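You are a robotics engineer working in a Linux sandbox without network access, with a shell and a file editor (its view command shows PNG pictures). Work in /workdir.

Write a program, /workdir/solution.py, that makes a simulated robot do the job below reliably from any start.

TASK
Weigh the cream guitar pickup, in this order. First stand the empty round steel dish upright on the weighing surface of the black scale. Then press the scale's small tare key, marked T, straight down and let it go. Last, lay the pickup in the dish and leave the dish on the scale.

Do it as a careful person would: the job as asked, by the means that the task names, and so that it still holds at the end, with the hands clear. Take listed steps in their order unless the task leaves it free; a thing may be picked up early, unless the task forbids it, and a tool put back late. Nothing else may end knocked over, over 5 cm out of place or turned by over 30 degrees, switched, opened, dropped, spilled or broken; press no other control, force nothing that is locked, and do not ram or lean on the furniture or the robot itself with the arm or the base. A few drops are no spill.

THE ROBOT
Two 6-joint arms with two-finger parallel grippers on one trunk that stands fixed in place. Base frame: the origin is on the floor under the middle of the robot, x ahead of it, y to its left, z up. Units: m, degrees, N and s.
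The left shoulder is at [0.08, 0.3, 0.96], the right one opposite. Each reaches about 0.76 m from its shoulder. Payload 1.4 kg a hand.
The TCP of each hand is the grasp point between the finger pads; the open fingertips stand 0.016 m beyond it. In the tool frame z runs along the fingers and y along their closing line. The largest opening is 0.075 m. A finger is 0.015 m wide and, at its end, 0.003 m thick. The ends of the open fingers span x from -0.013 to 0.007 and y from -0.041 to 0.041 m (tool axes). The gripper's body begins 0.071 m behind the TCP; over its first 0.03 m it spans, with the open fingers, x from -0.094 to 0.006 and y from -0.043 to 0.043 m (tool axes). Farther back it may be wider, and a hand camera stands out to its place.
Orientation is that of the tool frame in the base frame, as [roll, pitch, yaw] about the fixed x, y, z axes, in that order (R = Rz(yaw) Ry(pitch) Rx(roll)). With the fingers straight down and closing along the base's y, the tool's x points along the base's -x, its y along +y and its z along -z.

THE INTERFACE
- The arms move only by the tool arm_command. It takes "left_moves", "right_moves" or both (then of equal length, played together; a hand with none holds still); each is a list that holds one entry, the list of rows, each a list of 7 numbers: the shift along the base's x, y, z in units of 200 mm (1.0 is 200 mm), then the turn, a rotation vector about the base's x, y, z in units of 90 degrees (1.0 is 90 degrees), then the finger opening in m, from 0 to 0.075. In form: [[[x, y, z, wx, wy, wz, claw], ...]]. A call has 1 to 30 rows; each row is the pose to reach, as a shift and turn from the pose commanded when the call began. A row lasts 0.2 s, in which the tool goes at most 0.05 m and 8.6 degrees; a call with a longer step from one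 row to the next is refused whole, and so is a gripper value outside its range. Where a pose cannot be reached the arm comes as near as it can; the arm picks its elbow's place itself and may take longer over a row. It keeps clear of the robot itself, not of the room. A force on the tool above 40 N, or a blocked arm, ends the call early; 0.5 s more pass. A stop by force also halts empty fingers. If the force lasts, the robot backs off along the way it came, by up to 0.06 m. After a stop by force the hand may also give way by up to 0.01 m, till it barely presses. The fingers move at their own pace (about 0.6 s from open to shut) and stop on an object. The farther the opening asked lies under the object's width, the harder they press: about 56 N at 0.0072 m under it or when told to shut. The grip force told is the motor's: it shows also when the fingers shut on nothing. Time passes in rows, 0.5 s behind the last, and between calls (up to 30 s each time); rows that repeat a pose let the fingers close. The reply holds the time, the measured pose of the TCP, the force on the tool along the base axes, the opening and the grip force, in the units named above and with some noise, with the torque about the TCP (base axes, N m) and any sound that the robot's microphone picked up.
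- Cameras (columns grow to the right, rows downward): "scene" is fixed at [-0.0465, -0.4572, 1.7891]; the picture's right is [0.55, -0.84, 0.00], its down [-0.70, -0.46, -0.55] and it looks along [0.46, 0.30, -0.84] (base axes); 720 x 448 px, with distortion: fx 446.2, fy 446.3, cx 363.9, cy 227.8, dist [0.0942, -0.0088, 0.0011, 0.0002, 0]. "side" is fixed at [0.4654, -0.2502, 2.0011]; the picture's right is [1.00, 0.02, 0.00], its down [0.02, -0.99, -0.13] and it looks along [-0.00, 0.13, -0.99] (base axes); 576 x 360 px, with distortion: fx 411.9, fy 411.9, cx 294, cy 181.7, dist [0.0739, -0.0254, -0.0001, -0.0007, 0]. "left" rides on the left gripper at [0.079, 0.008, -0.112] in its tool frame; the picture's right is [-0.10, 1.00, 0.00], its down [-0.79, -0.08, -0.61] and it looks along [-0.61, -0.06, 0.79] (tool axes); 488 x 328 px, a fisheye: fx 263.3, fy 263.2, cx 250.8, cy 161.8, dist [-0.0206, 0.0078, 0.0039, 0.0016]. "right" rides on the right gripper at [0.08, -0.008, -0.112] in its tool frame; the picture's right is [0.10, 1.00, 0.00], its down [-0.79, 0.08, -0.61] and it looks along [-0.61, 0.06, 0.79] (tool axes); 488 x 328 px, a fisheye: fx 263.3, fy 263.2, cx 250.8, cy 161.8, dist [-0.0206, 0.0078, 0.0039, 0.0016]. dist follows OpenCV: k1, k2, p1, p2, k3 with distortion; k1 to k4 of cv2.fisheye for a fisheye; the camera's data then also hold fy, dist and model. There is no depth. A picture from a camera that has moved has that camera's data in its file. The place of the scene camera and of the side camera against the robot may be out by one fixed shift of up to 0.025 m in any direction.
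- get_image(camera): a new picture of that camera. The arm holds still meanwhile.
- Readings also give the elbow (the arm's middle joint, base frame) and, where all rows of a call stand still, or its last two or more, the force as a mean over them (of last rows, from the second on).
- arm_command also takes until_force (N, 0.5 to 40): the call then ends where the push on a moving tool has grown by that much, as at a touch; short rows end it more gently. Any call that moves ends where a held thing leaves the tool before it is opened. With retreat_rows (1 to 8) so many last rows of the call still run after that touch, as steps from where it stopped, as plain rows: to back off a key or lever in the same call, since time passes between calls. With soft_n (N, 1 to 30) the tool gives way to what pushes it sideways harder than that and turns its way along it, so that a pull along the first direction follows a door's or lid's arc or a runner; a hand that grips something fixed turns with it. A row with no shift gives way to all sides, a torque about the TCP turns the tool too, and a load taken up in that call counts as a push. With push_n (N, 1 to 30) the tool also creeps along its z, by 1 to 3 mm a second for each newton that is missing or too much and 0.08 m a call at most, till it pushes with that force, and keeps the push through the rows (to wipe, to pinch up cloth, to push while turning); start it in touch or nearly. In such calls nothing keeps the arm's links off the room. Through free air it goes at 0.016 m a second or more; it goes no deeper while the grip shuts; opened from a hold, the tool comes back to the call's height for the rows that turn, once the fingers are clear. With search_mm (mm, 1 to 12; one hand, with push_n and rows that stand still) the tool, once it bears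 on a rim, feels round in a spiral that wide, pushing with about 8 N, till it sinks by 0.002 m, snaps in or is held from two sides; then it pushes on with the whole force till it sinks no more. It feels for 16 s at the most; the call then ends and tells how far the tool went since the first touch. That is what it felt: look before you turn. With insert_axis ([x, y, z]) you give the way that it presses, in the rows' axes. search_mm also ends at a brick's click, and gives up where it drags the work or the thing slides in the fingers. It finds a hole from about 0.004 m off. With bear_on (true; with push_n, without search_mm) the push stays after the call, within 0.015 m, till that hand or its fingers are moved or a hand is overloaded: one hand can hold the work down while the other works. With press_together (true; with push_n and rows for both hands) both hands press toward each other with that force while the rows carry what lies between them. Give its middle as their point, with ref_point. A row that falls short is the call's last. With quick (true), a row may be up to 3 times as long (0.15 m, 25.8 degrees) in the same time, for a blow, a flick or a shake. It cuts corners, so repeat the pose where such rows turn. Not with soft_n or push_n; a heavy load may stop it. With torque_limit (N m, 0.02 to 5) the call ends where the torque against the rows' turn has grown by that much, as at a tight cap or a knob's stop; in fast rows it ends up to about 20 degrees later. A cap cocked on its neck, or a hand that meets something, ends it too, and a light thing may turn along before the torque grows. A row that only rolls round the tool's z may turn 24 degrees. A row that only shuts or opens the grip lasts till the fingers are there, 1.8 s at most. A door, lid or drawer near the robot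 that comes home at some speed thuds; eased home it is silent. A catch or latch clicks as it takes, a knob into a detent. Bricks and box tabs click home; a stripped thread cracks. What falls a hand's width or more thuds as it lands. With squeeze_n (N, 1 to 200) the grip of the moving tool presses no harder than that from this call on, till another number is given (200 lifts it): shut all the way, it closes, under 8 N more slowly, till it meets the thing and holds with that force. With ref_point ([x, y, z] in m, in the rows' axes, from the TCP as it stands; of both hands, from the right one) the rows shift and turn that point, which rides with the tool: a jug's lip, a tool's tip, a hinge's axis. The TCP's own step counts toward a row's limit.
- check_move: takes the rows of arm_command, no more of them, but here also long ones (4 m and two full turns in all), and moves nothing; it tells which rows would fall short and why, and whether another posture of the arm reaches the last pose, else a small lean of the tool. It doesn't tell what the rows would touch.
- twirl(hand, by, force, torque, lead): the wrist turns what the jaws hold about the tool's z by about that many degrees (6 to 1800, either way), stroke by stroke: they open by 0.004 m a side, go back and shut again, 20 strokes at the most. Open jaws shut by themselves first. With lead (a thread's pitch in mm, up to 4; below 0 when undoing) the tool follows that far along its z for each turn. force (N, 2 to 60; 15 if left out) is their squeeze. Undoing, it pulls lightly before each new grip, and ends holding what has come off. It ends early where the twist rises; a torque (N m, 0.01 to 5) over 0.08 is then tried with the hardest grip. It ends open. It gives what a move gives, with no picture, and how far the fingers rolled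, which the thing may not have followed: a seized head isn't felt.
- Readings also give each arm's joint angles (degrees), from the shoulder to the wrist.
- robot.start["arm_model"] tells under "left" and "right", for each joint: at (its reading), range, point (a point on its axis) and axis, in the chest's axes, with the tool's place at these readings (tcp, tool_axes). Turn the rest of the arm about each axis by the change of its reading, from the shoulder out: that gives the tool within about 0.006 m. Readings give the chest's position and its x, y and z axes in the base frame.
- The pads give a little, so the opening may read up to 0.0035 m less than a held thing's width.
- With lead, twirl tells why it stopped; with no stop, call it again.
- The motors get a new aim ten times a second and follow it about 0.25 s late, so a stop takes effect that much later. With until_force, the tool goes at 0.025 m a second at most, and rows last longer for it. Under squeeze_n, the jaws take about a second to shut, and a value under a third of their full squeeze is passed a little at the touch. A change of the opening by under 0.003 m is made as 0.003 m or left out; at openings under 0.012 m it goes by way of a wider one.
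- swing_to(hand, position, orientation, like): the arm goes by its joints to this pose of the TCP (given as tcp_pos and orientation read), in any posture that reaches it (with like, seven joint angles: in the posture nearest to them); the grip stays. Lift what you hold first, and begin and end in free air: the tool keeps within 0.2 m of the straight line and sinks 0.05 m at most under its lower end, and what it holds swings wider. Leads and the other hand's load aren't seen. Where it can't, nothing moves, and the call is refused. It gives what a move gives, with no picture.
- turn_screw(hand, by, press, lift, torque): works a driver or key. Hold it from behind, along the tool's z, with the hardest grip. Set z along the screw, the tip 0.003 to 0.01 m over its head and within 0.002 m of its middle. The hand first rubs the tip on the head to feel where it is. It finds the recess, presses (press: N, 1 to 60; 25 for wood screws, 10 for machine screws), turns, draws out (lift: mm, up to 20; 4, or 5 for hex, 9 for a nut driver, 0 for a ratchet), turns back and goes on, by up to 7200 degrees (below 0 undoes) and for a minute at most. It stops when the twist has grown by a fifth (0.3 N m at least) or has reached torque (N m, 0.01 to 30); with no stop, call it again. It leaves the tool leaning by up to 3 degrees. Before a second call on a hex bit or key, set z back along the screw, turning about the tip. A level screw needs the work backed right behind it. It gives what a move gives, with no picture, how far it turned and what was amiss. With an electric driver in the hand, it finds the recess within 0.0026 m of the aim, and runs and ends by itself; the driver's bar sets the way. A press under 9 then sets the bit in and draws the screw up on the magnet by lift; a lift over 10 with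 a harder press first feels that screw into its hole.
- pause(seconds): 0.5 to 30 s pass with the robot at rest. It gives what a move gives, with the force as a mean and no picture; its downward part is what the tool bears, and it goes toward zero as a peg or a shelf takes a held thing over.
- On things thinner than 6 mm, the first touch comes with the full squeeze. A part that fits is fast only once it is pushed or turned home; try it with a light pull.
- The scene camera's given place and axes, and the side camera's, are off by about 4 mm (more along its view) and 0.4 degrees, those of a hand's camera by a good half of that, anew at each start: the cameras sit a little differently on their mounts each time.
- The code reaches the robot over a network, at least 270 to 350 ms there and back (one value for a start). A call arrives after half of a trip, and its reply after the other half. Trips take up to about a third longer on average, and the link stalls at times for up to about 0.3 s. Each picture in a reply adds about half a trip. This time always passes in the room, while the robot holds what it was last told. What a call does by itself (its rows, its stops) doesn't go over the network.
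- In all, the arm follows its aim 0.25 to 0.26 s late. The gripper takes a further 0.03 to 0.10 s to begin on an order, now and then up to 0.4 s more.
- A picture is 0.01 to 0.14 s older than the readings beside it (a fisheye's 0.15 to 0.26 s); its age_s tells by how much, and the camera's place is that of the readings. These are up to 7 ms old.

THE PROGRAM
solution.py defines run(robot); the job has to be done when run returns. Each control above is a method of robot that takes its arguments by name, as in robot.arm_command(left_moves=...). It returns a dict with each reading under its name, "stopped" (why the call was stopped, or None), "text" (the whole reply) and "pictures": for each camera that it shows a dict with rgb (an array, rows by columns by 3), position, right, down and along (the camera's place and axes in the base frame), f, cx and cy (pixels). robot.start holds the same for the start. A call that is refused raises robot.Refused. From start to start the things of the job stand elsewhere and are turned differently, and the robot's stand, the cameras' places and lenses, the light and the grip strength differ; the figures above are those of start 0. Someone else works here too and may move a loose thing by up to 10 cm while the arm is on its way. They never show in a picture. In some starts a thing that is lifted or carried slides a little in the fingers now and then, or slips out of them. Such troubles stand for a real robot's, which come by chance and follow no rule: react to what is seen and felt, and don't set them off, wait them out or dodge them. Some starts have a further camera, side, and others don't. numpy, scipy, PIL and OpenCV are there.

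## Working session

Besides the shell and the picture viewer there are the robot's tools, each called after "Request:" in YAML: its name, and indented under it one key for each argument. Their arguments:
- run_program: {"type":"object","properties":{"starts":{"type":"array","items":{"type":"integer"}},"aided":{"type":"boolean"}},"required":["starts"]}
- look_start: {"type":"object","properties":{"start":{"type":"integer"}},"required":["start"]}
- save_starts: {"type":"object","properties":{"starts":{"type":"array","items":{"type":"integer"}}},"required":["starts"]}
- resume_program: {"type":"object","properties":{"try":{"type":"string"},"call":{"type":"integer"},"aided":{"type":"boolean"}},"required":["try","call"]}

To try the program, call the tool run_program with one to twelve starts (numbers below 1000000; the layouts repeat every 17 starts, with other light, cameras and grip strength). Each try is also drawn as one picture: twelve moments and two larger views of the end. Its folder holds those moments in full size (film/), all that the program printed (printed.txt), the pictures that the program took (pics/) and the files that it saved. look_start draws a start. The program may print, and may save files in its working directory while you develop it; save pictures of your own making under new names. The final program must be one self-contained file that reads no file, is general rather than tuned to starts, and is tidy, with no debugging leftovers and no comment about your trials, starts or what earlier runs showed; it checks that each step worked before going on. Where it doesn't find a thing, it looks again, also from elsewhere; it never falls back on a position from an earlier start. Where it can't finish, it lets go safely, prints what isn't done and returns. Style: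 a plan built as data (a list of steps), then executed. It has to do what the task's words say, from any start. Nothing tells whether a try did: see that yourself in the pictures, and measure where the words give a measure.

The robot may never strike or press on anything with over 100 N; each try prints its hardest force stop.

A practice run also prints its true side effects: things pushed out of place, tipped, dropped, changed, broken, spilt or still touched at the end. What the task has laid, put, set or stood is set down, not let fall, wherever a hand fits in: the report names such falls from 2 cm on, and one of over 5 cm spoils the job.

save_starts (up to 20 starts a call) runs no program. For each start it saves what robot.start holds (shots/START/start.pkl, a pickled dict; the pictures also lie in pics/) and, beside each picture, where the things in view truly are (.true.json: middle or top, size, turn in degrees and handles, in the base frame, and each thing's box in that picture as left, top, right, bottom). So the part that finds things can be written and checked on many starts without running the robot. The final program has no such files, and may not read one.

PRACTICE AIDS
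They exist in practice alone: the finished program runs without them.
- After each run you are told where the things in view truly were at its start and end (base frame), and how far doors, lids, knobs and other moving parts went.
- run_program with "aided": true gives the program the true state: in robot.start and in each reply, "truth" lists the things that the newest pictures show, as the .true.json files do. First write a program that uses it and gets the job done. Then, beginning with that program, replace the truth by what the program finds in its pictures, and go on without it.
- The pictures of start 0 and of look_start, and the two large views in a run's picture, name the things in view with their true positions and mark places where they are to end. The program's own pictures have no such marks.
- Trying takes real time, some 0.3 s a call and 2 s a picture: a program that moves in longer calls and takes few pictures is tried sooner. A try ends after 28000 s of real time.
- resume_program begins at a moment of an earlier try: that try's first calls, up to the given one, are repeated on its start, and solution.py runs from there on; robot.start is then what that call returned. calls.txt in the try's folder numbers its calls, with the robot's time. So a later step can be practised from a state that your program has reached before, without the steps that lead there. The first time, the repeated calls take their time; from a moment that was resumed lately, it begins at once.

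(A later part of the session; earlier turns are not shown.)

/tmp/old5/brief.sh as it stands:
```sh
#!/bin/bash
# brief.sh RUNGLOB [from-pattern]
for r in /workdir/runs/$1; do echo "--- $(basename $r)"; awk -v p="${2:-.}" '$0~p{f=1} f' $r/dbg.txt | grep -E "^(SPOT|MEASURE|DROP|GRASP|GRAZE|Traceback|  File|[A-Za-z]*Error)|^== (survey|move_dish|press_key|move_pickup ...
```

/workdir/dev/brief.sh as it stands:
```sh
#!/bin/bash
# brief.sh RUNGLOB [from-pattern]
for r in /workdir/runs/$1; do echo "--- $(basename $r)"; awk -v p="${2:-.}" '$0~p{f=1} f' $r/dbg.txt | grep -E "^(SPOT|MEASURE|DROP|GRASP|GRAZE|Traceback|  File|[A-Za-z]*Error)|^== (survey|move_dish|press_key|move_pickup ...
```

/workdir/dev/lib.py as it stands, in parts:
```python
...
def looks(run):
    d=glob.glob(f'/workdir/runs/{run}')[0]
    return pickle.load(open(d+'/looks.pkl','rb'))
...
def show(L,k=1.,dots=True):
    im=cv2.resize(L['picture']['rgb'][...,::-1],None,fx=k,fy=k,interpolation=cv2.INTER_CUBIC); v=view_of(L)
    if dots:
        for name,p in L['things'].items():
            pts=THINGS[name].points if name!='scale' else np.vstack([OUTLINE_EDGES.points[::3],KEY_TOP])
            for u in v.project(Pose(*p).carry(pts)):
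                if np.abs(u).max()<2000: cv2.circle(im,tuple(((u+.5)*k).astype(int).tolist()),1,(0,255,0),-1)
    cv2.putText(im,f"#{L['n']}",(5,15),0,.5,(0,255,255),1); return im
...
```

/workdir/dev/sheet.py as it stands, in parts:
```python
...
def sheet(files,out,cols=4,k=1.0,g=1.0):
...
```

Request:
run_program:
  starts: [3000,3001,3002,3003,3004,3005,3006,3007,3008,3009,3010,3011]

```text
start 3000: the program ran to its end; ended at 194 s after 87 calls; force stops 0; side effects: none; picture: runs/030_start3000/film.png
truly, at the start (base frame, m): steel parts dish middle [0.654, -0.394, 0.921], turned -20.0 degrees; bench scale pan top [0.603, -0.07, 0.918], turned -90.0 degrees; bench scale tare button middle [0.499, -0.125, 0.919], slid to -0.0 (shut 0.0, open 0.002); cream humbucker pickup middle [0.64, -0.206, 0.909], turned -145.0 degrees; parts dish top [0.654, -0.394, 0.914], turned -20.0 degrees; bench scale middle [0.585, -0.07, 0.909], turned -90.0 degrees
truly, at the end (base frame, m): steel parts dish middle [0.602, -0.071, 0.939], turned 4.0 degrees; bench scale pan top [0.603, -0.07, 0.918], turned -90.0 degrees; bench scale tare button middle [0.499, -0.125, 0.919], slid to -0.0 (shut 0.0, open 0.002); cream humbucker pickup middle [0.602, -0.073, 0.941], turned -157.0 degrees; parts dish top [0.602, -0.071, 0.932], turned 4.0 degrees; bench scale middle [0.585, -0.07, 0.909], turned -90.0 degrees; black control knob middle [0.844, -0.315, 0.993], turned -180.0 degrees
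truly, parts that move: bench scale tare button slides from 0 (shut) to 2 (open) mm: -0 at the start, -0 to 2 on the way, -0 at the end; third left parts cabinet drawer slides from 0 (shut) to 125 (open) mm: 0 at the start, 0 to 0 on the way, 0 at the end; bottom left parts cabinet drawer slides from 0 (shut) to 125 (open) mm: 0 at the start, 0 to 0 on the way, 0 at the end; second left parts cabinet drawer slides from 0 (shut) to 125 (open) mm: 0 at the start, 0 to 0 on the way, 0 at the end; top left parts cabinet drawer slides from 0 (shut) to 125 (open) mm: 0 at the start, 0 to 0 on the way, 0 at the end; third second parts cabinet drawer slides from 0 (shut) to 125 (open) mm: 0 at the start, 0 to 0 on the way, 0 at the end; bottom second parts cabinet drawer slides from 0 (shut) to 125 (open) mm: 0 at the start, 0 to 0 on the way, 0 at the end; second second parts cabinet drawer slides from 0 (shut) to 125 (open) mm: 0 at the start, 0 to 0 on the way, 0 at the end
Done: the pickup lies in the dish on the tared scale.

start 3001: the program ran to its end; ended at 195 s after 82 calls; force stops 0; side effects: none; picture: runs/030_start3001/film.png
truly, at the start (base frame, m): steel parts dish middle [0.523, -0.419, 0.921], turned -44.0 degrees; bench scale pan top [0.608, -0.073, 0.918], turned -90.0 degrees; bench scale tare button middle [0.504, -0.128, 0.919], slid to -0.0 (shut 0.0, open 0.002); cream humbucker pickup middle [0.514, -0.241, 0.909], turned -161.0 degrees; parts dish top [0.523, -0.419, 0.914], turned -44.0 degrees; bench scale middle [0.59, -0.073, 0.909], turned -90.0 degrees
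truly, at the end (base frame, m): steel parts dish middle [0.609, -0.069, 0.939], turned 3.0 degrees; bench scale pan top [0.608, -0.073, 0.918], turned -90.0 degrees; bench scale tare button middle [0.504, -0.128, 0.919], slid to -0.0 (shut 0.0, open 0.002); cream humbucker pickup middle [0.608, -0.069, 0.941], turned -158.0 degrees; parts dish top [0.609, -0.069, 0.932], turned 3.0 degrees; bench scale middle [0.59, -0.073, 0.909], turned -90.0 degrees; amber control knob middle [0.795, -0.362, 0.993], turned -180.0 degrees; potentiometer middle [0.794, -0.362, 1.073], turned 180.0 degrees; black control knob middle [0.794, -0.265, 0.993], turned -180.0 degrees; neck screw middle [0.778, -0.268, 0.915], turned -171.0 degrees; third second parts cabinet drawer middle [0.813, -0.361, 1.002], slid to 0.0 (shut 0.0, open 0.125); second second parts cabinet drawer middle [0.813, -0.361, 1.075], slid to 0.0 (shut 0.0, open 0.125); third left parts cabinet drawer middle [0.813, -0.264, 1.002], slid to 0.0 (shut 0.0, open 0.125); second left parts cabinet drawer middle [0.813, -0.264, 1.075], slid to 0.0 (shut 0.0, open 0.125); bottom second parts cabinet drawer middle [0.813, -0.361, 0.929], slid to 0.0 (shut 0.0, open 0.125); third third parts cabinet drawer middle [0.813, -0.458, 1.002], slid to 0.0 (shut 0.0, open 0.125)
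truly, parts that move: bench scale tare button slides from 0 (shut) to 2 (open) mm: -0 at the start, -0 to 2 on the way, -0 at the end; third second parts cabinet drawer slides from 0 (shut) to 125 (open) mm: 0 at the start, 0 to 0 on the way, 0 at the end; second second parts cabinet drawer slides from 0 (shut) to 125 (open) mm: 0 at the start, 0 to 0 on the way, 0 at the end; third left parts cabinet drawer slides from 0 (shut) to 125 (open) mm: 0 at the start, 0 to 0 on the way, 0 at the end; second left parts cabinet drawer slides from 0 (shut) to 125 (open) mm: 0 at the start, 0 to 0 on the way, 0 at the end; bottom second parts cabinet drawer slides from 0 (shut) to 125 (open) mm: 0 at the start, 0 to 0 on the way, 0 at the end; bottom left parts cabinet drawer slides from 0 (shut) to 125 (open) mm: 0 at the start, 0 to 0 on the way, 0 at the end; top left parts cabinet drawer slides from 0 (shut) to 125 (open) mm: 0 at the start, 0 to 0 on the way, 0 at the end
Trying to lay the pickup in the dish: the pickup is not where it was.
Done: the pickup lies in the dish on the tared scale.

start 3002: the program ran to its end; ended at 192 s after 83 calls; force stops 0; side effects: none; picture: runs/030_start3002/film.png
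truly, at the start (base frame, m): steel parts dish middle [0.568, -0.487, 0.921], turned 156.0 degrees; bench scale pan top [0.608, -0.116, 0.918], turned -90.0 degrees; bench scale tare button middle [0.504, -0.171, 0.919], slid to -0.0 (shut 0.0, open 0.002); cream humbucker pickup middle [0.535, -0.326, 0.909], turned 26.0 degrees; parts dish top [0.568, -0.487, 0.914], turned 156.0 degrees
truly, at the end (base frame, m): steel parts dish middle [0.608, -0.12, 0.939], turned -174.0 degrees; bench scale pan top [0.608, -0.116, 0.918], turned -90.0 degrees; bench scale tare button middle [0.504, -0.171, 0.919], slid to -0.0 (shut 0.0, open 0.002); cream humbucker pickup middle [0.604, -0.122, 0.941], turned 19.0 degrees; parts dish top [0.608, -0.12, 0.932], turned -174.0 degrees; bench scale middle [0.59, -0.116, 0.909], turned -90.0 degrees; amber control knob middle [0.795, -0.362, 0.993], turned -180.0 degrees; black control knob middle [0.794, -0.265, 0.993], turned -180.0 degrees; third second parts cabinet drawer middle [0.813, -0.361, 1.002], slid to 0.0 (shut 0.0, open 0.125); second second parts cabinet drawer middle [0.813, -0.361, 1.075], slid to 0.0 (shut 0.0, open 0.125); third left parts cabinet drawer middle [0.813, -0.264, 1.002], slid to 0.0 (shut 0.0, open 0.125); second left parts cabinet drawer middle [0.813, -0.264, 1.075], slid to 0.0 (shut 0.0, open 0.125); bottom second parts cabinet drawer middle [0.813, -0.361, 0.929], slid to 0.0 (shut 0.0, open 0.125); third third parts cabinet drawer middle [0.813, -0.458, 1.002], slid to 0.0 (shut 0.0, open 0.125); second third parts cabinet drawer middle [0.813, -0.458, 1.075], slid to 0.0 (shut 0.0, open 0.125); top second parts cabinet drawer middle [0.813, -0.361, 1.148], slid to 0.0 (shut 0.0, open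 0.125)
truly, parts that move: bench scale tare button slides from 0 (shut) to 2 (open) mm: -0 at the start, -0 to 2 on the way, -0 at the end; third second parts cabinet drawer slides from 0 (shut) to 125 (open) mm: 0 at the start, 0 to 0 on the way, 0 at the end; second second parts cabinet drawer slides from 0 (shut) to 125 (open) mm: 0 at the start, 0 to 0 on the way, 0 at the end; third left parts cabinet drawer slides from 0 (shut) to 125 (open) mm: 0 at the start, 0 to 0 on the way, 0 at the end; bottom second parts cabinet drawer slides from 0 (shut) to 125 (open) mm: 0 at the start, 0 to 0 on the way, 0 at the end; second left parts cabinet drawer slides from 0 (shut) to 125 (open) mm: 0 at the start, 0 to 0 on the way, 0 at the end; third third parts cabinet drawer slides from 0 (shut) to 125 (open) mm: 0 at the start, 0 to 0 on the way, 0 at the end; bottom left parts cabinet drawer slides from 0 (shut) to 125 (open) mm: 0 at the start, 0 to 0 on the way, 0 at the end
Done: the pickup lies in the dish on the tared scale.

start 3003: the program ran to its end; ended at 332 s after 110 calls; force stops 0; side effects: none; picture: runs/030_start3003/film.png
truly, at the start (base frame, m): steel parts dish middle [0.553, -0.414, 0.921], turned 30.0 degrees; bench scale pan top [0.608, 0.014, 0.918], turned -90.0 degrees; bench scale tare button middle [0.504, -0.041, 0.919], slid to -0.0 (shut 0.0, open 0.002); cream humbucker pickup middle [0.573, -0.165, 0.909], turned -174.0 degrees; parts dish top [0.553, -0.414, 0.914], turned 30.0 degrees; bench scale middle [0.59, 0.014, 0.909], turned -90.0 degrees
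truly, at the end (base frame, m): steel parts dish middle [0.611, 0.017, 0.939], turned 88.0 degrees; bench scale pan top [0.608, 0.014, 0.918], turned -90.0 degrees; bench scale tare button middle [0.504, -0.041, 0.919], slid to -0.0 (shut 0.0, open 0.002); cream humbucker pickup middle [0.611, 0.017, 0.95], turned 125.0 degrees; parts dish top [0.611, 0.017, 0.932], turned 88.0 degrees; bench scale middle [0.59, 0.014, 0.909], turned -90.0 degrees; amber control knob middle [0.795, -0.362, 0.993], turned -180.0 degrees; black control knob middle [0.794, -0.265, 0.993], turned -180.0 degrees; third second parts cabinet drawer middle [0.813, -0.361, 1.002], slid to 0.0 (shut 0.0, open 0.125); second second parts cabinet drawer middle [0.813, -0.361, 1.075], slid to 0.0 (shut 0.0, open 0.125); third left parts cabinet drawer middle [0.813, -0.264, 1.002], slid to 0.0 (shut 0.0, open 0.125); second left parts cabinet drawer middle [0.813, -0.264, 1.075], slid to 0.0 (shut 0.0, open 0.125); bottom second parts cabinet drawer middle [0.813, -0.361, 0.929], slid to 0.0 (shut 0.0, open 0.125); third third parts cabinet drawer middle [0.813, -0.458, 1.002], slid to 0.0 (shut 0.0, open 0.125); second third parts cabinet drawer middle [0.813, -0.458, 1.075], slid to 0.0 (shut 0.0, open 0.125); top second parts cabinet drawer middle [0.813, -0.361, 1.148], slid to 0.0 (shut 0.0, open 0.125)
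truly, parts that move: bench scale tare button slides from 0 (shut) to 2 (open) mm: -0 at the start, -0 to 2 on the way, -0 at the end; third second parts cabinet drawer slides from 0 (shut) to 125 (open) mm: 0 at the start, 0 to 0 on the way, 0 at the end; second second parts cabinet drawer slides from 0 (shut) to 125 (open) mm: 0 at the start, 0 to 0 on the way, 0 at the end; third left parts cabinet drawer slides from 0 (shut) to 125 (open) mm: 0 at the start, 0 to 0 on the way, 0 at the end; second left parts cabinet drawer slides from 0 (shut) to 125 (open) mm: 0 at the start, 0 to 0 on the way, 0 at the end; bottom second parts cabinet drawer slides from 0 (shut) to 125 (open) mm: 0 at the start, 0 to 0 on the way, 0 at the end; third third parts cabinet drawer slides from 0 (shut) to 125 (open) mm: 0 at the start, 0 to 0 on the way, 0 at the end; bottom left parts cabinet drawer slides from 0 (shut) to 125 (open) mm: 0 at the start, 0 to 0 on the way, 0 at the end
Trying to lay the pickup in the dish: the move ended early: stopped in row 8 (right hand): the held thing left the tool; the commanded pose is now the measured one.
Done: the pickup lies in the dish on the tared scale.

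start 3004: the program ran to its end; ended at 213 s after 88 calls; force stops 0; side effects: none; picture: runs/030_start3004/film.png
truly, at the start (base frame, m): steel parts dish middle [0.612, -0.409, 0.921], turned 99.0 degrees; bench scale pan top [0.608, 0.031, 0.918], turned -90.0 degrees; bench scale tare button middle [0.504, -0.024, 0.919], slid to -0.0 (shut 0.0, open 0.002); cream humbucker pickup middle [0.586, -0.236, 0.909], turned -18.0 degrees; parts dish top [0.612, -0.409, 0.914], turned 99.0 degrees; bench scale middle [0.59, 0.031, 0.909], turned -90.0 degrees
truly, at the end (base frame, m): steel parts dish middle [0.61, 0.03, 0.939], turned 160.0 degrees; bench scale pan top [0.608, 0.031, 0.918], turned -90.0 degrees; bench scale tare button middle [0.504, -0.024, 0.919], slid to -0.0 (shut 0.0, open 0.002); cream humbucker pickup middle [0.611, 0.031, 0.941], turned 31.0 degrees; parts dish top [0.61, 0.03, 0.932], turned 160.0 degrees; bench scale middle [0.59, 0.031, 0.909], turned -90.0 degrees; amber control knob middle [0.795, -0.362, 0.993], turned -180.0 degrees; potentiometer middle [0.794, -0.362, 1.073], turned 180.0 degrees; potentiometer middle [0.794, -0.265, 1.073], turned 180.0 degrees; black control knob middle [0.794, -0.265, 0.993], turned -180.0 degrees; third second parts cabinet drawer middle [0.813, -0.361, 1.002], slid to 0.0 (shut 0.0, open 0.125); second second parts cabinet drawer middle [0.813, -0.361, 1.075], slid to 0.0 (shut 0.0, open 0.125); third left parts cabinet drawer middle [0.813, -0.264, 1.002], slid to 0.0 (shut 0.0, open 0.125); second left parts cabinet drawer middle [0.813, -0.264, 1.075], slid to 0.0 (shut 0.0, open 0.125); bottom second parts cabinet drawer middle [0.813, -0.361, 0.929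], slid to 0.0 (shut 0.0, open 0.125); third third parts cabinet drawer middle [0.813, -0.458, 1.002], slid to 0.0 (shut 0.0, open 0.125)
truly, parts that move: bench scale tare button slides from 0 (shut) to 2 (open) mm: -0 at the start, -0 to 2 on the way, -0 at the end; third second parts cabinet drawer slides from 0 (shut) to 125 (open) mm: 0 at the start, 0 to 0 on the way, 0 at the end; second second parts cabinet drawer slides from 0 (shut) to 125 (open) mm: 0 at the start, 0 to 0 on the way, 0 at the end; third left parts cabinet drawer slides from 0 (shut) to 125 (open) mm: 0 at the start, 0 to 0 on the way, 0 at the end; second left parts cabinet drawer slides from 0 (shut) to 125 (open) mm: 0 at the start, 0 to 0 on the way, 0 at the end; bottom second parts cabinet drawer slides from 0 (shut) to 125 (open) mm: 0 at the start, 0 to 0 on the way, 0 at the end; third third parts cabinet drawer slides from 0 (shut) to 125 (open) mm: 0 at the start, 0 to 0 on the way, 0 at the end; bottom left parts cabinet drawer slides from 0 (shut) to 125 (open) mm: 0 at the start, 0 to 0 on the way, 0 at the end
Trying to lay the pickup in the dish: the pickup is not where it was.
Done: the pickup lies in the dish on the tared scale.

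start 3005: the program ran to its end; ended at 217 s after 94 calls; force stops 0; side effects: none; picture: runs/030_start3005/film.png
truly, at the start (base frame, m): steel parts dish middle [0.632, -0.316, 0.921], turned -16.0 degrees; bench scale pan top [0.608, 0.013, 0.918], turned -90.0 degrees; bench scale tare button middle [0.504, -0.042, 0.919], slid to -0.0 (shut 0.0, open 0.002); cream humbucker pickup middle [0.676, -0.15, 0.909], turned -32.0 degrees; parts dish top [0.632, -0.316, 0.914], turned -16.0 degrees; bench scale middle [0.59, 0.013, 0.909], turned -90.0 degrees; neck screw middle [0.778, -0.268, 0.915], turned -171.0 degrees; bottom left parts cabinet drawer middle [0.813, -0.264, 0.929], slid to 0.0 (shut 0.0, open 0.125); bottom second parts cabinet drawer middle [0.813, -0.361, 0.929], slid to 0.0 (shut 0.0, open 0.125); third left parts cabinet drawer middle [0.813, -0.264, 1.002], slid to 0.0 (shut 0.0, open 0.125); third second parts cabinet drawer middle [0.813, -0.361, 1.002], slid to 0.0 (shut 0.0, open 0.125); right cupboard door middle [0.457, -0.425, 0.47], turned to 0.0 degrees (shut 0.0, open 105.0); potentiometer middle [0.794, -0.362, 1.073], turned 180.0 degrees; tremolo spring middle [0.8, -0.482, 0.916], turned -171.0 degrees; spare bridge post middle [0.8, -0.459, 0.995], turned -171.0 degrees; tremolo spring middle [0.812, -0.458, 0.916], turned -180.0 degrees
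truly, at the end (base frame, m): steel parts dish middle [0.61, 0.017, 0.939], turned 32.0 degrees; bench scale pan top [0.608, 0.013, 0.918], turned -90.0 degrees; bench scale tare button middle [0.504, -0.042, 0.919], slid to -0.0 (shut 0.0, open 0.002); cream humbucker pickup middle [0.614, 0.012, 0.941], turned 27.0 degrees; parts dish top [0.61, 0.017, 0.932], turned 32.0 degrees; bench scale middle [0.59, 0.013, 0.909], turned -90.0 degrees; amber control knob middle [0.795, -0.362, 0.993], turned -180.0 degrees; black control knob middle [0.794, -0.265, 0.993], turned -180.0 degrees; neck screw middle [0.778, -0.268, 0.915], turned -171.0 degrees; third second parts cabinet drawer middle [0.813, -0.361, 1.002], slid to 0.0 (shut 0.0, open 0.125); second second parts cabinet drawer middle [0.813, -0.361, 1.075], slid to 0.0 (shut 0.0, open 0.125); third left parts cabinet drawer middle [0.813, -0.264, 1.002], slid to 0.0 (shut 0.0, open 0.125); second left parts cabinet drawer middle [0.813, -0.264, 1.075], slid to 0.0 (shut 0.0, open 0.125); bottom second parts cabinet drawer middle [0.813, -0.361, 0.929], slid to 0.0 (shut 0.0, open 0.125); third third parts cabinet drawer middle [0.813, -0.458, 1.002], slid to 0.0 (shut 0.0, open 0.125); top second parts cabinet drawer middle [0.813, -0.361, 1.148], slid to 0.0 (shut 0.0, open 0.125)
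truly, parts that move: bench scale tare button slides from 0 (shut) to 2 (open) mm: -0 at the start, -0 to 2 on the way, -0 at the end; bottom left parts cabinet drawer slides from 0 (shut) to 125 (open) mm: 0 at the start, 0 to 0 on the way, 0 at the end; bottom second parts cabinet drawer slides from 0 (shut) to 125 (open) mm: 0 at the start, 0 to 0 on the way, 0 at the end; third left parts cabinet drawer slides from 0 (shut) to 125 (open) mm: 0 at the start, 0 to 0 on the way, 0 at the end; third second parts cabinet drawer slides from 0 (shut) to 125 (open) mm: 0 at the start, 0 to 0 on the way, 0 at the end; right cupboard door turns from 0 (shut) to 105 (open) degrees: 0 at the start, 0 to 0 on the way, 0 at the end; second left parts cabinet drawer slides from 0 (shut) to 125 (open) mm: 0 at the start, 0 to 0 on the way, 0 at the end; second second parts cabinet drawer slides from 0 (shut) to 125 (open) mm: 0 at the start, 0 to 0 on the way, 0 at the end
Trying to stand the dish on the scale: the dish is not where it was.
Done: the pickup lies in the dish on the tared scale.

start 3006: the program ran to its end; ended at 218 s after 90 calls; force stops 0; side effects: none; picture: runs/030_start3006/film.png
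truly, at the start (base frame, m): steel parts dish middle [0.628, -0.487, 0.921], turned 10.0 degrees; bench scale pan top [0.608, -0.062, 0.918], turned -90.0 degrees; bench scale tare button middle [0.504, -0.117, 0.919], slid to -0.0 (shut 0.0, open 0.002); cream humbucker pickup middle [0.628, -0.232, 0.909], turned -87.0 degrees; parts dish top [0.628, -0.487, 0.914], turned 10.0 degrees; bench scale middle [0.59, -0.062, 0.909], turned -90.0 degrees
truly, at the end (base frame, m): steel parts dish middle [0.608, -0.059, 0.939], turned 53.0 degrees; bench scale pan top [0.608, -0.062, 0.918], turned -90.0 degrees; bench scale tare button middle [0.504, -0.117, 0.919], slid to -0.0 (shut 0.0, open 0.002); cream humbucker pickup middle [0.614, -0.057, 0.941], turned -66.0 degrees; parts dish top [0.608, -0.059, 0.932], turned 53.0 degrees; bench scale middle [0.59, -0.062, 0.909], turned -90.0 degrees; potentiometer middle [0.794, -0.362, 1.073], turned 180.0 degrees; amber control knob middle [0.795, -0.362, 0.993], turned -180.0 degrees; potentiometer middle [0.794, -0.265, 1.073], turned 180.0 degrees; black control knob middle [0.794, -0.265, 0.993], turned -180.0 degrees; third second parts cabinet drawer middle [0.813, -0.361, 1.002], slid to 0.0 (shut 0.0, open 0.125); second second parts cabinet drawer middle [0.813, -0.361, 1.075], slid to 0.0 (shut 0.0, open 0.125); third left parts cabinet drawer middle [0.813, -0.264, 1.002], slid to 0.0 (shut 0.0, open 0.125); second left parts cabinet drawer middle [0.813, -0.264, 1.075], slid to 0.0 (shut 0.0, open 0.125); bottom second parts cabinet drawer middle [0.813, -0.361, 0.929], slid to 0.0 (shut 0.0, open 0.125); third third parts cabinet drawer middle [0.813, -0.458, 1.002], slid to 0.0 (shut 0.0, open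 0.125)
truly, parts that move: bench scale tare button slides from 0 (shut) to 2 (open) mm: -0 at the start, -0 to 2 on the way, -0 at the end; third second parts cabinet drawer slides from 0 (shut) to 125 (open) mm: 0 at the start, 0 to 0 on the way, 0 at the end; second second parts cabinet drawer slides from 0 (shut) to 125 (open) mm: 0 at the start, 0 to 0 on the way, 0 at the end; third left parts cabinet drawer slides from 0 (shut) to 125 (open) mm: 0 at the start, 0 to 0 on the way, 0 at the end; second left parts cabinet drawer slides from 0 (shut) to 125 (open) mm: 0 at the start, 0 to 0 on the way, 0 at the end; bottom second parts cabinet drawer slides from 0 (shut) to 125 (open) mm: 0 at the start, 0 to 0 on the way, 0 at the end; third third parts cabinet drawer slides from 0 (shut) to 125 (open) mm: 0 at the start, 0 to 0 on the way, 0 at the end; bottom left parts cabinet drawer slides from 0 (shut) to 125 (open) mm: 0 at the start, 0 to 0 on the way, 0 at the end
Trying to lay the pickup in the dish: the pickup is not where it was.
Done: the pickup lies in the dish on the tared scale.

start 3007: the program ran to its end; ended at 179 s after 79 calls; force stops 0; side effects: none; picture: runs/030_start3007/film.png
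truly, at the start (base frame, m): steel parts dish middle [0.629, -0.303, 0.921], turned -45.0 degrees; bench scale pan top [0.608, 0.011, 0.918], turned -90.0 degrees; bench scale tare button middle [0.504, -0.044, 0.919], slid to -0.0 (shut 0.0, open 0.002); cream humbucker pickup middle [0.694, -0.154, 0.909], turned -167.0 degrees; parts dish top [0.629, -0.303, 0.914], turned -45.0 degrees; bench scale middle [0.59, 0.011, 0.909], turned -90.0 degrees; bottom left parts cabinet drawer middle [0.813, -0.264, 0.929], slid to 0.0 (shut 0.0, open 0.125); bottom second parts cabinet drawer middle [0.813, -0.361, 0.929], slid to 0.0 (shut 0.0, open 0.125); third left parts cabinet drawer middle [0.813, -0.264, 1.002], slid to 0.0 (shut 0.0, open 0.125); third second parts cabinet drawer middle [0.813, -0.361, 1.002], slid to 0.0 (shut 0.0, open 0.125); right cupboard door middle [0.457, -0.425, 0.47], turned to 0.0 degrees (shut 0.0, open 105.0); potentiometer middle [0.794, -0.362, 1.073], turned 180.0 degrees; tremolo spring middle [0.8, -0.482, 0.916], turned -171.0 degrees; tremolo spring middle [0.812, -0.458, 0.916], turned -180.0 degrees; spare bridge post middle [0.8, -0.459, 0.995], turned -171.0 degrees; bottom third parts cabinet drawer middle [0.813, -0.458, 0.929], slid to 0.0 (shut 0.0, open 0.125)
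truly, at the end (base frame, m): steel parts dish middle [0.606, 0.013, 0.939], turned -3.0 degrees; bench scale pan top [0.608, 0.011, 0.918], turned -90.0 degrees; bench scale tare button middle [0.504, -0.044, 0.919], slid to -0.0 (shut 0.0, open 0.002); cream humbucker pickup middle [0.609, 0.01, 0.941], turned -150.0 degrees; parts dish top [0.606, 0.013, 0.932], turned -3.0 degrees; bench scale middle [0.59, 0.011, 0.909], turned -90.0 degrees; amber control knob middle [0.795, -0.362, 0.993], turned -180.0 degrees; black control knob middle [0.794, -0.265, 0.993], turned -180.0 degrees; third second parts cabinet drawer middle [0.813, -0.361, 1.002], slid to 0.0 (shut 0.0, open 0.125); second second parts cabinet drawer middle [0.813, -0.361, 1.075], slid to 0.0 (shut 0.0, open 0.125); third left parts cabinet drawer middle [0.813, -0.264, 1.002], slid to 0.0 (shut 0.0, open 0.125); second left parts cabinet drawer middle [0.813, -0.264, 1.075], slid to 0.0 (shut 0.0, open 0.125); bottom second parts cabinet drawer middle [0.813, -0.361, 0.929], slid to 0.0 (shut 0.0, open 0.125); third third parts cabinet drawer middle [0.813, -0.458, 1.002], slid to 0.0 (shut 0.0, open 0.125); top second parts cabinet drawer middle [0.813, -0.361, 1.148], slid to 0.0 (shut 0.0, open 0.125); second third parts cabinet drawer middle [0.813, -0.458, 1.075], slid to 0.0 (shut 0.0, open 0.125)
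truly, parts that move: bench scale tare button slides from 0 (shut) to 2 (open) mm: -0 at the start, -0 to 2 on the way, -0 at the end; bottom left parts cabinet drawer slides from 0 (shut) to 125 (open) mm: 0 at the start, 0 to 0 on the way, 0 at the end; bottom second parts cabinet drawer slides from 0 (shut) to 125 (open) mm: 0 at the start, 0 to 0 on the way, 0 at the end; third left parts cabinet drawer slides from 0 (shut) to 125 (open) mm: 0 at the start, 0 to 0 on the way, 0 at the end; third second parts cabinet drawer slides from 0 (shut) to 125 (open) mm: 0 at the start, 0 to 0 on the way, 0 at the end; right cupboard door turns from 0 (shut) to 105 (open) degrees: 0 at the start, 0 to 0 on the way, 0 at the end; bottom third parts cabinet drawer slides from 0 (shut) to 125 (open) mm: 0 at the start, 0 to 0 on the way, 0 at the end; second left parts cabinet drawer slides from 0 (shut) to 125 (open) mm: 0 at the start, 0 to 0 on the way, 0 at the end
Done: the pickup lies in the dish on the tared scale.

start 3008: the program ran to its end; ended at 265 s after 116 calls; force stops 0; side effects: none; picture: runs/030_start3008/film.png
truly, at the start (base frame, m): steel parts dish middle [0.57, -0.362, 0.921], turned -96.0 degrees; bench scale pan top [0.664, -0.02, 0.918], turned -90.0 degrees; bench scale tare button middle [0.56, -0.075, 0.919], slid to -0.0 (shut 0.0, open 0.002); cream humbucker pickup middle [0.693, -0.285, 0.909], turned 90.0 degrees; parts dish top [0.57, -0.362, 0.914], turned -96.0 degrees; bench scale middle [0.646, -0.02, 0.909], turned -90.0 degrees
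truly, at the end (base frame, m): steel parts dish middle [0.664, -0.019, 0.939], turned -97.0 degrees; bench scale pan top [0.664, -0.02, 0.918], turned -90.0 degrees; bench scale tare button middle [0.56, -0.075, 0.919], slid to -0.0 (shut 0.0, open 0.002); cream humbucker pickup middle [0.66, -0.022, 0.941], turned 116.0 degrees; parts dish top [0.664, -0.019, 0.932], turned -97.0 degrees; amber control knob middle [0.795, -0.362, 0.993], turned -180.0 degrees; bench scale middle [0.646, -0.02, 0.909], turned -90.0 degrees; third second parts cabinet drawer middle [0.813, -0.361, 1.002], slid to 0.0 (shut 0.0, open 0.125); second second parts cabinet drawer middle [0.813, -0.361, 1.075], slid to 0.0 (shut 0.0, open 0.125); third left parts cabinet drawer middle [0.813, -0.264, 1.002], slid to 0.0 (shut 0.0, open 0.125); bottom second parts cabinet drawer middle [0.813, -0.361, 0.929], slid to 0.0 (shut 0.0, open 0.125); second left parts cabinet drawer middle [0.813, -0.264, 1.075], slid to 0.0 (shut 0.0, open 0.125); third third parts cabinet drawer middle [0.813, -0.458, 1.002], slid to 0.0 (shut 0.0, open 0.125); second third parts cabinet drawer middle [0.813, -0.458, 1.075], slid to 0.0 (shut 0.0, open 0.125); top second parts cabinet drawer middle [0.813, -0.361, 1.148], slid to 0.0 (shut 0.0, open 0.125); bottom left parts cabinet drawer middle [0.813, -0.264, 0.929], slid to 0.0 (shut 0.0, open 0.125)
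truly, parts that move: bench scale tare button slides from 0 (shut) to 2 (open) mm: -0 at the start, -0 to 2 on the way, -0 at the end; third second parts cabinet drawer slides from 0 (shut) to 125 (open) mm: 0 at the start, 0 to 0 on the way, 0 at the end; second second parts cabinet drawer slides from 0 (shut) to 125 (open) mm: 0 at the start, 0 to 0 on the way, 0 at the end; third left parts cabinet drawer slides from 0 (shut) to 125 (open) mm: 0 at the start, 0 to 0 on the way, 0 at the end; second left parts cabinet drawer slides from 0 (shut) to 125 (open) mm: 0 at the start, 0 to 0 on the way, 0 at the end; bottom second parts cabinet drawer slides from 0 (shut) to 125 (open) mm: 0 at the start, 0 to 0 on the way, 0 at the end; bottom left parts cabinet drawer slides from 0 (shut) to 125 (open) mm: 0 at the start, 0 to 0 on the way, 0 at the end; top left parts cabinet drawer slides from 0 (shut) to 125 (open) mm: 0 at the start, 0 to 0 on the way, 0 at the end
Trying to lay the pickup in the dish: the move ended early: stopped in row 9 (right hand): the held thing left the tool; the commanded pose is now the measured one.
Trying to lay the pickup in the dish: the move ended early: stopped in row 7 (right hand): the held thing left the tool; the commanded pose is now the measured one.
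Done: the pickup lies in the dish on the tared scale.

start 3009: the program ran to its end; ended at 212 s after 86 calls; force stops 0; side effects: none; picture: runs/030_start3009/film.png
truly, at the start (base frame, m): steel parts dish middle [0.529, -0.377, 0.921], turned -102.0 degrees; bench scale pan top [0.608, 0.03, 0.918], turned -90.0 degrees; bench scale tare button middle [0.504, -0.025, 0.919], slid to -0.0 (shut 0.0, open 0.002); cream humbucker pickup middle [0.644, -0.17, 0.909], turned 64.0 degrees; parts dish top [0.529, -0.377, 0.914], turned -102.0 degrees; bench scale middle [0.59, 0.03, 0.909], turned -90.0 degrees
truly, at the end (base frame, m): steel parts dish middle [0.608, 0.025, 0.939], turned -94.0 degrees; bench scale pan top [0.608, 0.03, 0.918], turned -90.0 degrees; bench scale tare button middle [0.504, -0.025, 0.919], slid to -0.0 (shut 0.0, open 0.002); cream humbucker pickup middle [0.615, 0.032, 0.941], turned 121.0 degrees; parts dish top [0.608, 0.025, 0.932], turned -94.0 degrees; bench scale middle [0.59, 0.03, 0.909], turned -90.0 degrees; amber control knob middle [0.795, -0.362, 0.993], turned -180.0 degrees; potentiometer middle [0.794, -0.362, 1.073], turned 180.0 degrees; black control knob middle [0.794, -0.265, 0.993], turned -180.0 degrees; neck screw middle [0.778, -0.268, 0.915], turned -171.0 degrees; third second parts cabinet drawer middle [0.813, -0.361, 1.002], slid to 0.0 (shut 0.0, open 0.125); second second parts cabinet drawer middle [0.813, -0.361, 1.075], slid to 0.0 (shut 0.0, open 0.125); third left parts cabinet drawer middle [0.813, -0.264, 1.002], slid to 0.0 (shut 0.0, open 0.125); second left parts cabinet drawer middle [0.813, -0.264, 1.075], slid to 0.0 (shut 0.0, open 0.125); bottom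 second parts cabinet drawer middle [0.813, -0.361, 0.929], slid to 0.0 (shut 0.0, open 0.125); third third parts cabinet drawer middle [0.813, -0.458, 1.002], slid to 0.0 (shut 0.0, open 0.125)
truly, parts that move: bench scale tare button slides from 0 (shut) to 2 (open) mm: -0 at the start, -0 to 2 on the way, -0 at the end; third second parts cabinet drawer slides from 0 (shut) to 125 (open) mm: 0 at the start, 0 to 0 on the way, 0 at the end; second second parts cabinet drawer slides from 0 (shut) to 125 (open) mm: 0 at the start, 0 to 0 on the way, 0 at the end; third left parts cabinet drawer slides from 0 (shut) to 125 (open) mm: 0 at the start, 0 to 0 on the way, 0 at the end; second left parts cabinet drawer slides from 0 (shut) to 125 (open) mm: 0 at the start, 0 to 0 on the way, 0 at the end; bottom second parts cabinet drawer slides from 0 (shut) to 125 (open) mm: 0 at the start, 0 to 0 on the way, 0 at the end; bottom left parts cabinet drawer slides from 0 (shut) to 125 (open) mm: 0 at the start, 0 to 0 on the way, 0 at the end; top left parts cabinet drawer slides from 0 (shut) to 125 (open) mm: 0 at the start, 0 to 0 on the way, 0 at the end
Done: the pickup lies in the dish on the tared scale.

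start 3010: the program ran to its end; ended at 196 s after 88 calls; force stops 0; side effects: none; picture: runs/030_start3010/film.png
truly, at the start (base frame, m): steel parts dish middle [0.636, -0.367, 0.921], turned -14.0 degrees; bench scale pan top [0.608, 0.016, 0.918], turned -90.0 degrees; bench scale tare button middle [0.504, -0.039, 0.919], slid to -0.0 (shut 0.0, open 0.002); cream humbucker pickup middle [0.687, -0.21, 0.909], turned 98.0 degrees; parts dish top [0.636, -0.367, 0.914], turned -14.0 degrees; bench scale middle [0.59, 0.016, 0.909], turned -90.0 degrees
truly, at the end (base frame, m): steel parts dish middle [0.61, 0.02, 0.939], turned 54.0 degrees; bench scale pan top [0.608, 0.016, 0.918], turned -90.0 degrees; bench scale tare button middle [0.504, -0.039, 0.919], slid to -0.0 (shut 0.0, open 0.002); cream humbucker pickup middle [0.614, 0.026, 0.941], turned 120.0 degrees; parts dish top [0.61, 0.02, 0.932], turned 54.0 degrees; bench scale middle [0.59, 0.016, 0.909], turned -90.0 degrees; amber control knob middle [0.795, -0.362, 0.993], turned -180.0 degrees; potentiometer middle [0.794, -0.362, 1.073], turned 180.0 degrees; potentiometer middle [0.794, -0.265, 1.073], turned 180.0 degrees; neck screw middle [0.778, -0.268, 0.915], turned -171.0 degrees; third second parts cabinet drawer middle [0.813, -0.361, 1.002], slid to 0.0 (shut 0.0, open 0.125); second second parts cabinet drawer middle [0.813, -0.361, 1.075], slid to 0.0 (shut 0.0, open 0.125); third left parts cabinet drawer middle [0.813, -0.264, 1.002], slid to 0.0 (shut 0.0, open 0.125); bottom second parts cabinet drawer middle [0.813, -0.361, 0.929], slid to 0.0 (shut 0.0, open 0.125); second left parts cabinet drawer middle [0.813, -0.264, 1.075], slid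 to 0.0 (shut 0.0, open 0.125); third third parts cabinet drawer middle [0.813, -0.458, 1.002], slid to 0.0 (shut 0.0, open 0.125)
truly, parts that move: bench scale tare button slides from 0 (shut) to 2 (open) mm: -0 at the start, -0 to 2 on the way, -0 at the end; third second parts cabinet drawer slides from 0 (shut) to 125 (open) mm: 0 at the start, 0 to 0 on the way, 0 at the end; second second parts cabinet drawer slides from 0 (shut) to 125 (open) mm: 0 at the start, 0 to 0 on the way, 0 at the end; third left parts cabinet drawer slides from 0 (shut) to 125 (open) mm: 0 at the start, 0 to 0 on the way, 0 at the end; second left parts cabinet drawer slides from 0 (shut) to 125 (open) mm: 0 at the start, 0 to 0 on the way, 0 at the end; bottom left parts cabinet drawer slides from 0 (shut) to 125 (open) mm: 0 at the start, 0 to 0 on the way, 0 at the end; top left parts cabinet drawer slides from 0 (shut) to 125 (open) mm: 0 at the start, 0 to 0 on the way, 0 at the end; bottom second parts cabinet drawer slides from 0 (shut) to 125 (open) mm: 0 at the start, 0 to 0 on the way, 0 at the end
Done: the pickup lies in the dish on the tared scale.

start 3011: the program ran to its end; ended at 185 s after 78 calls; force stops 0; side effects: none; picture: runs/030_start3011/film.png
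truly, at the start (base frame, m): steel parts dish middle [0.537, -0.456, 0.921], turned 104.0 degrees; bench scale pan top [0.608, -0.138, 0.918], turned -90.0 degrees; bench scale tare button middle [0.504, -0.193, 0.919], slid to -0.0 (shut 0.0, open 0.002); cream humbucker pickup middle [0.596, -0.29, 0.909], turned -56.0 degrees; parts dish top [0.537, -0.456, 0.914], turned 104.0 degrees
truly, at the end (base frame, m): steel parts dish middle [0.608, -0.138, 0.939], turned 140.0 degrees; bench scale pan top [0.608, -0.138, 0.918], turned -90.0 degrees; bench scale tare button middle [0.504, -0.193, 0.919], slid to -0.0 (shut 0.0, open 0.002); cream humbucker pickup middle [0.612, -0.136, 0.941], turned -74.0 degrees; parts dish top [0.608, -0.138, 0.932], turned 140.0 degrees; bench scale middle [0.59, -0.138, 0.909], turned -90.0 degrees; amber control knob middle [0.795, -0.362, 0.993], turned -180.0 degrees; potentiometer middle [0.794, -0.362, 1.073], turned 180.0 degrees; potentiometer middle [0.794, -0.265, 1.073], turned 180.0 degrees; black control knob middle [0.794, -0.265, 0.993], turned -180.0 degrees; third second parts cabinet drawer middle [0.813, -0.361, 1.002], slid to 0.0 (shut 0.0, open 0.125); second second parts cabinet drawer middle [0.813, -0.361, 1.075], slid to 0.0 (shut 0.0, open 0.125); third left parts cabinet drawer middle [0.813, -0.264, 1.002], slid to 0.0 (shut 0.0, open 0.125); second left parts cabinet drawer middle [0.813, -0.264, 1.075], slid to 0.0 (shut 0.0, open 0.125); bottom second parts cabinet drawer middle [0.813, -0.361, 0.929], slid to 0.0 (shut 0.0, open 0.125); third third parts cabinet drawer middle [0.813, -0.458, 1.002], slid to 0.0 (shut 0.0, open 0.125)
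truly, parts that move: bench scale tare button slides from 0 (shut) to 2 (open) mm: -0 at the start, -0 to 2 on the way, -0 at the end; third second parts cabinet drawer slides from 0 (shut) to 125 (open) mm: 0 at the start, 0 to 0 on the way, 0 at the end; second second parts cabinet drawer slides from 0 (shut) to 125 (open) mm: 0 at the start, 0 to 0 on the way, 0 at the end; third left parts cabinet drawer slides from 0 (shut) to 125 (open) mm: 0 at the start, 0 to 0 on the way, 0 at the end; bottom second parts cabinet drawer slides from 0 (shut) to 125 (open) mm: 0 at the start, 0 to 0 on the way, 0 at the end; second left parts cabinet drawer slides from 0 (shut) to 125 (open) mm: 0 at the start, 0 to 0 on the way, 0 at the end; third third parts cabinet drawer slides from 0 (shut) to 125 (open) mm: 0 at the start, 0 to 0 on the way, 0 at the end; bottom left parts cabinet drawer slides from 0 (shut) to 125 (open) mm: 0 at the start, 0 to 0 on the way, 0 at the end
Done: the pickup lies in the dish on the tared scale.
```

```bash
cd /workdir/dev; ./brief.sh "030_start300[38]" "== move_pickup"; python3 - <<'E'
from lib import *
Ls=looks('030_start3003')
sheet([show(L,.8,False) for L in Ls[-9:]],'/workdir/view/s.png',3)
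E
```

```text
--- 030_start3003
SPOT pickup [ 580.8 -164.3  904.2] 5.8 score 0.87  
GRASP cost 2.0 opening=0.058
MEASURE #62 pickup score 0.75 [ 580.7 -163.1  904.2] tilt 0.0 vs expected [-0.1  1.2  0. ] [0.  0.  0.2] 
== move_pickup TROUBLE the move ended early: stopped in row 8 (right hand): the held thing left the tool; the commanded pose is no
SPOT pickup [550.7 -86.1 904.2] 170.4 score 0.73 SIDE 
GRASP cost 3.1 opening=0.075
MEASURE #76 pickup score 0.75 [550.2 -87.6 904.2] tilt 0.0 vs expected [-0.5 -1.5  0. ] [ 0.  0. -2.] 
GRAZE score 0.67 shift in camera axes [-0.4  3.1 -0.8]
MEASURE #90 dish score 0.48 [622.2  18.4 921.7] tilt 1.4 vs expected [1.2 3.1 0.3] [-0.1 -1.4  0. ] 
SPOT dish [617.8  19.3 922.1] 0.0 score 0.56  
SPOT pickup [528.   93.7 922.4] 171.9 score 0.62 BACK 
SPOT pickup None
SPOT pickup None
--- 030_start3008
SPOT pickup [ 691.9 -277.4  902.4] 90.6 score 0.85  
GRASP cost 2.6 opening=0.075
MEASURE #60 pickup score 0.86 [ 692.6 -275.1  902.4] tilt 0.0 vs expected [0.6 2.4 0. ] [0.  0.  0.3] 
GRAZE score 0.58 shift in camera axes [-0.2  1.  -0.4]
== move_pickup TROUBLE the move ended early: stopped in row 9 (right hand): the held thing left the tool; the commanded pose is no
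SPOT pickup [ 650.7 -197.6  901.6] 105.7 score 0.75  
GRASP cost 2.6 opening=0.075
MEASURE #76 pickup score 0.71 [ 651.9 -197.8  901.6] tilt 0.0 vs expected [ 1.3 -0.2  0. ] [ 0.   0.  -2.1] 
GRAZE score 0.57 shift in camera axes [ 0.1  0.5 -2.4]
== move_pickup TROUBLE the move ended early: stopped in row 7 (right hand): the held thing left the tool; the commanded pose is no
SPOT pickup [ 604.8 -205.4  901.6] 120.2 score 0.94  
GRASP cost 2.6 opening=0.075
MEASURE #92 pickup score 0.71 [ 606.5 -203.6  901.6] tilt 0.0 vs expected [1.7 1.7 0. ] [ 0.   0.  -0.5] 
GRAZE score 0.61 shift in camera axes [ 2.   0.3 -2.3]
MEASURE #102 dish score 0.62 [657.7 -12.7 922.9] tilt 0.7 vs expected [-2.6  0.3  3.3] [ 0.6 -0.4  0. ] 
SPOT dish [663.  -10.2 919.9] 0.0 score 0.53  
SPOT pickup [661.5 -12.  933.9] 116.1 score 0.92  
```

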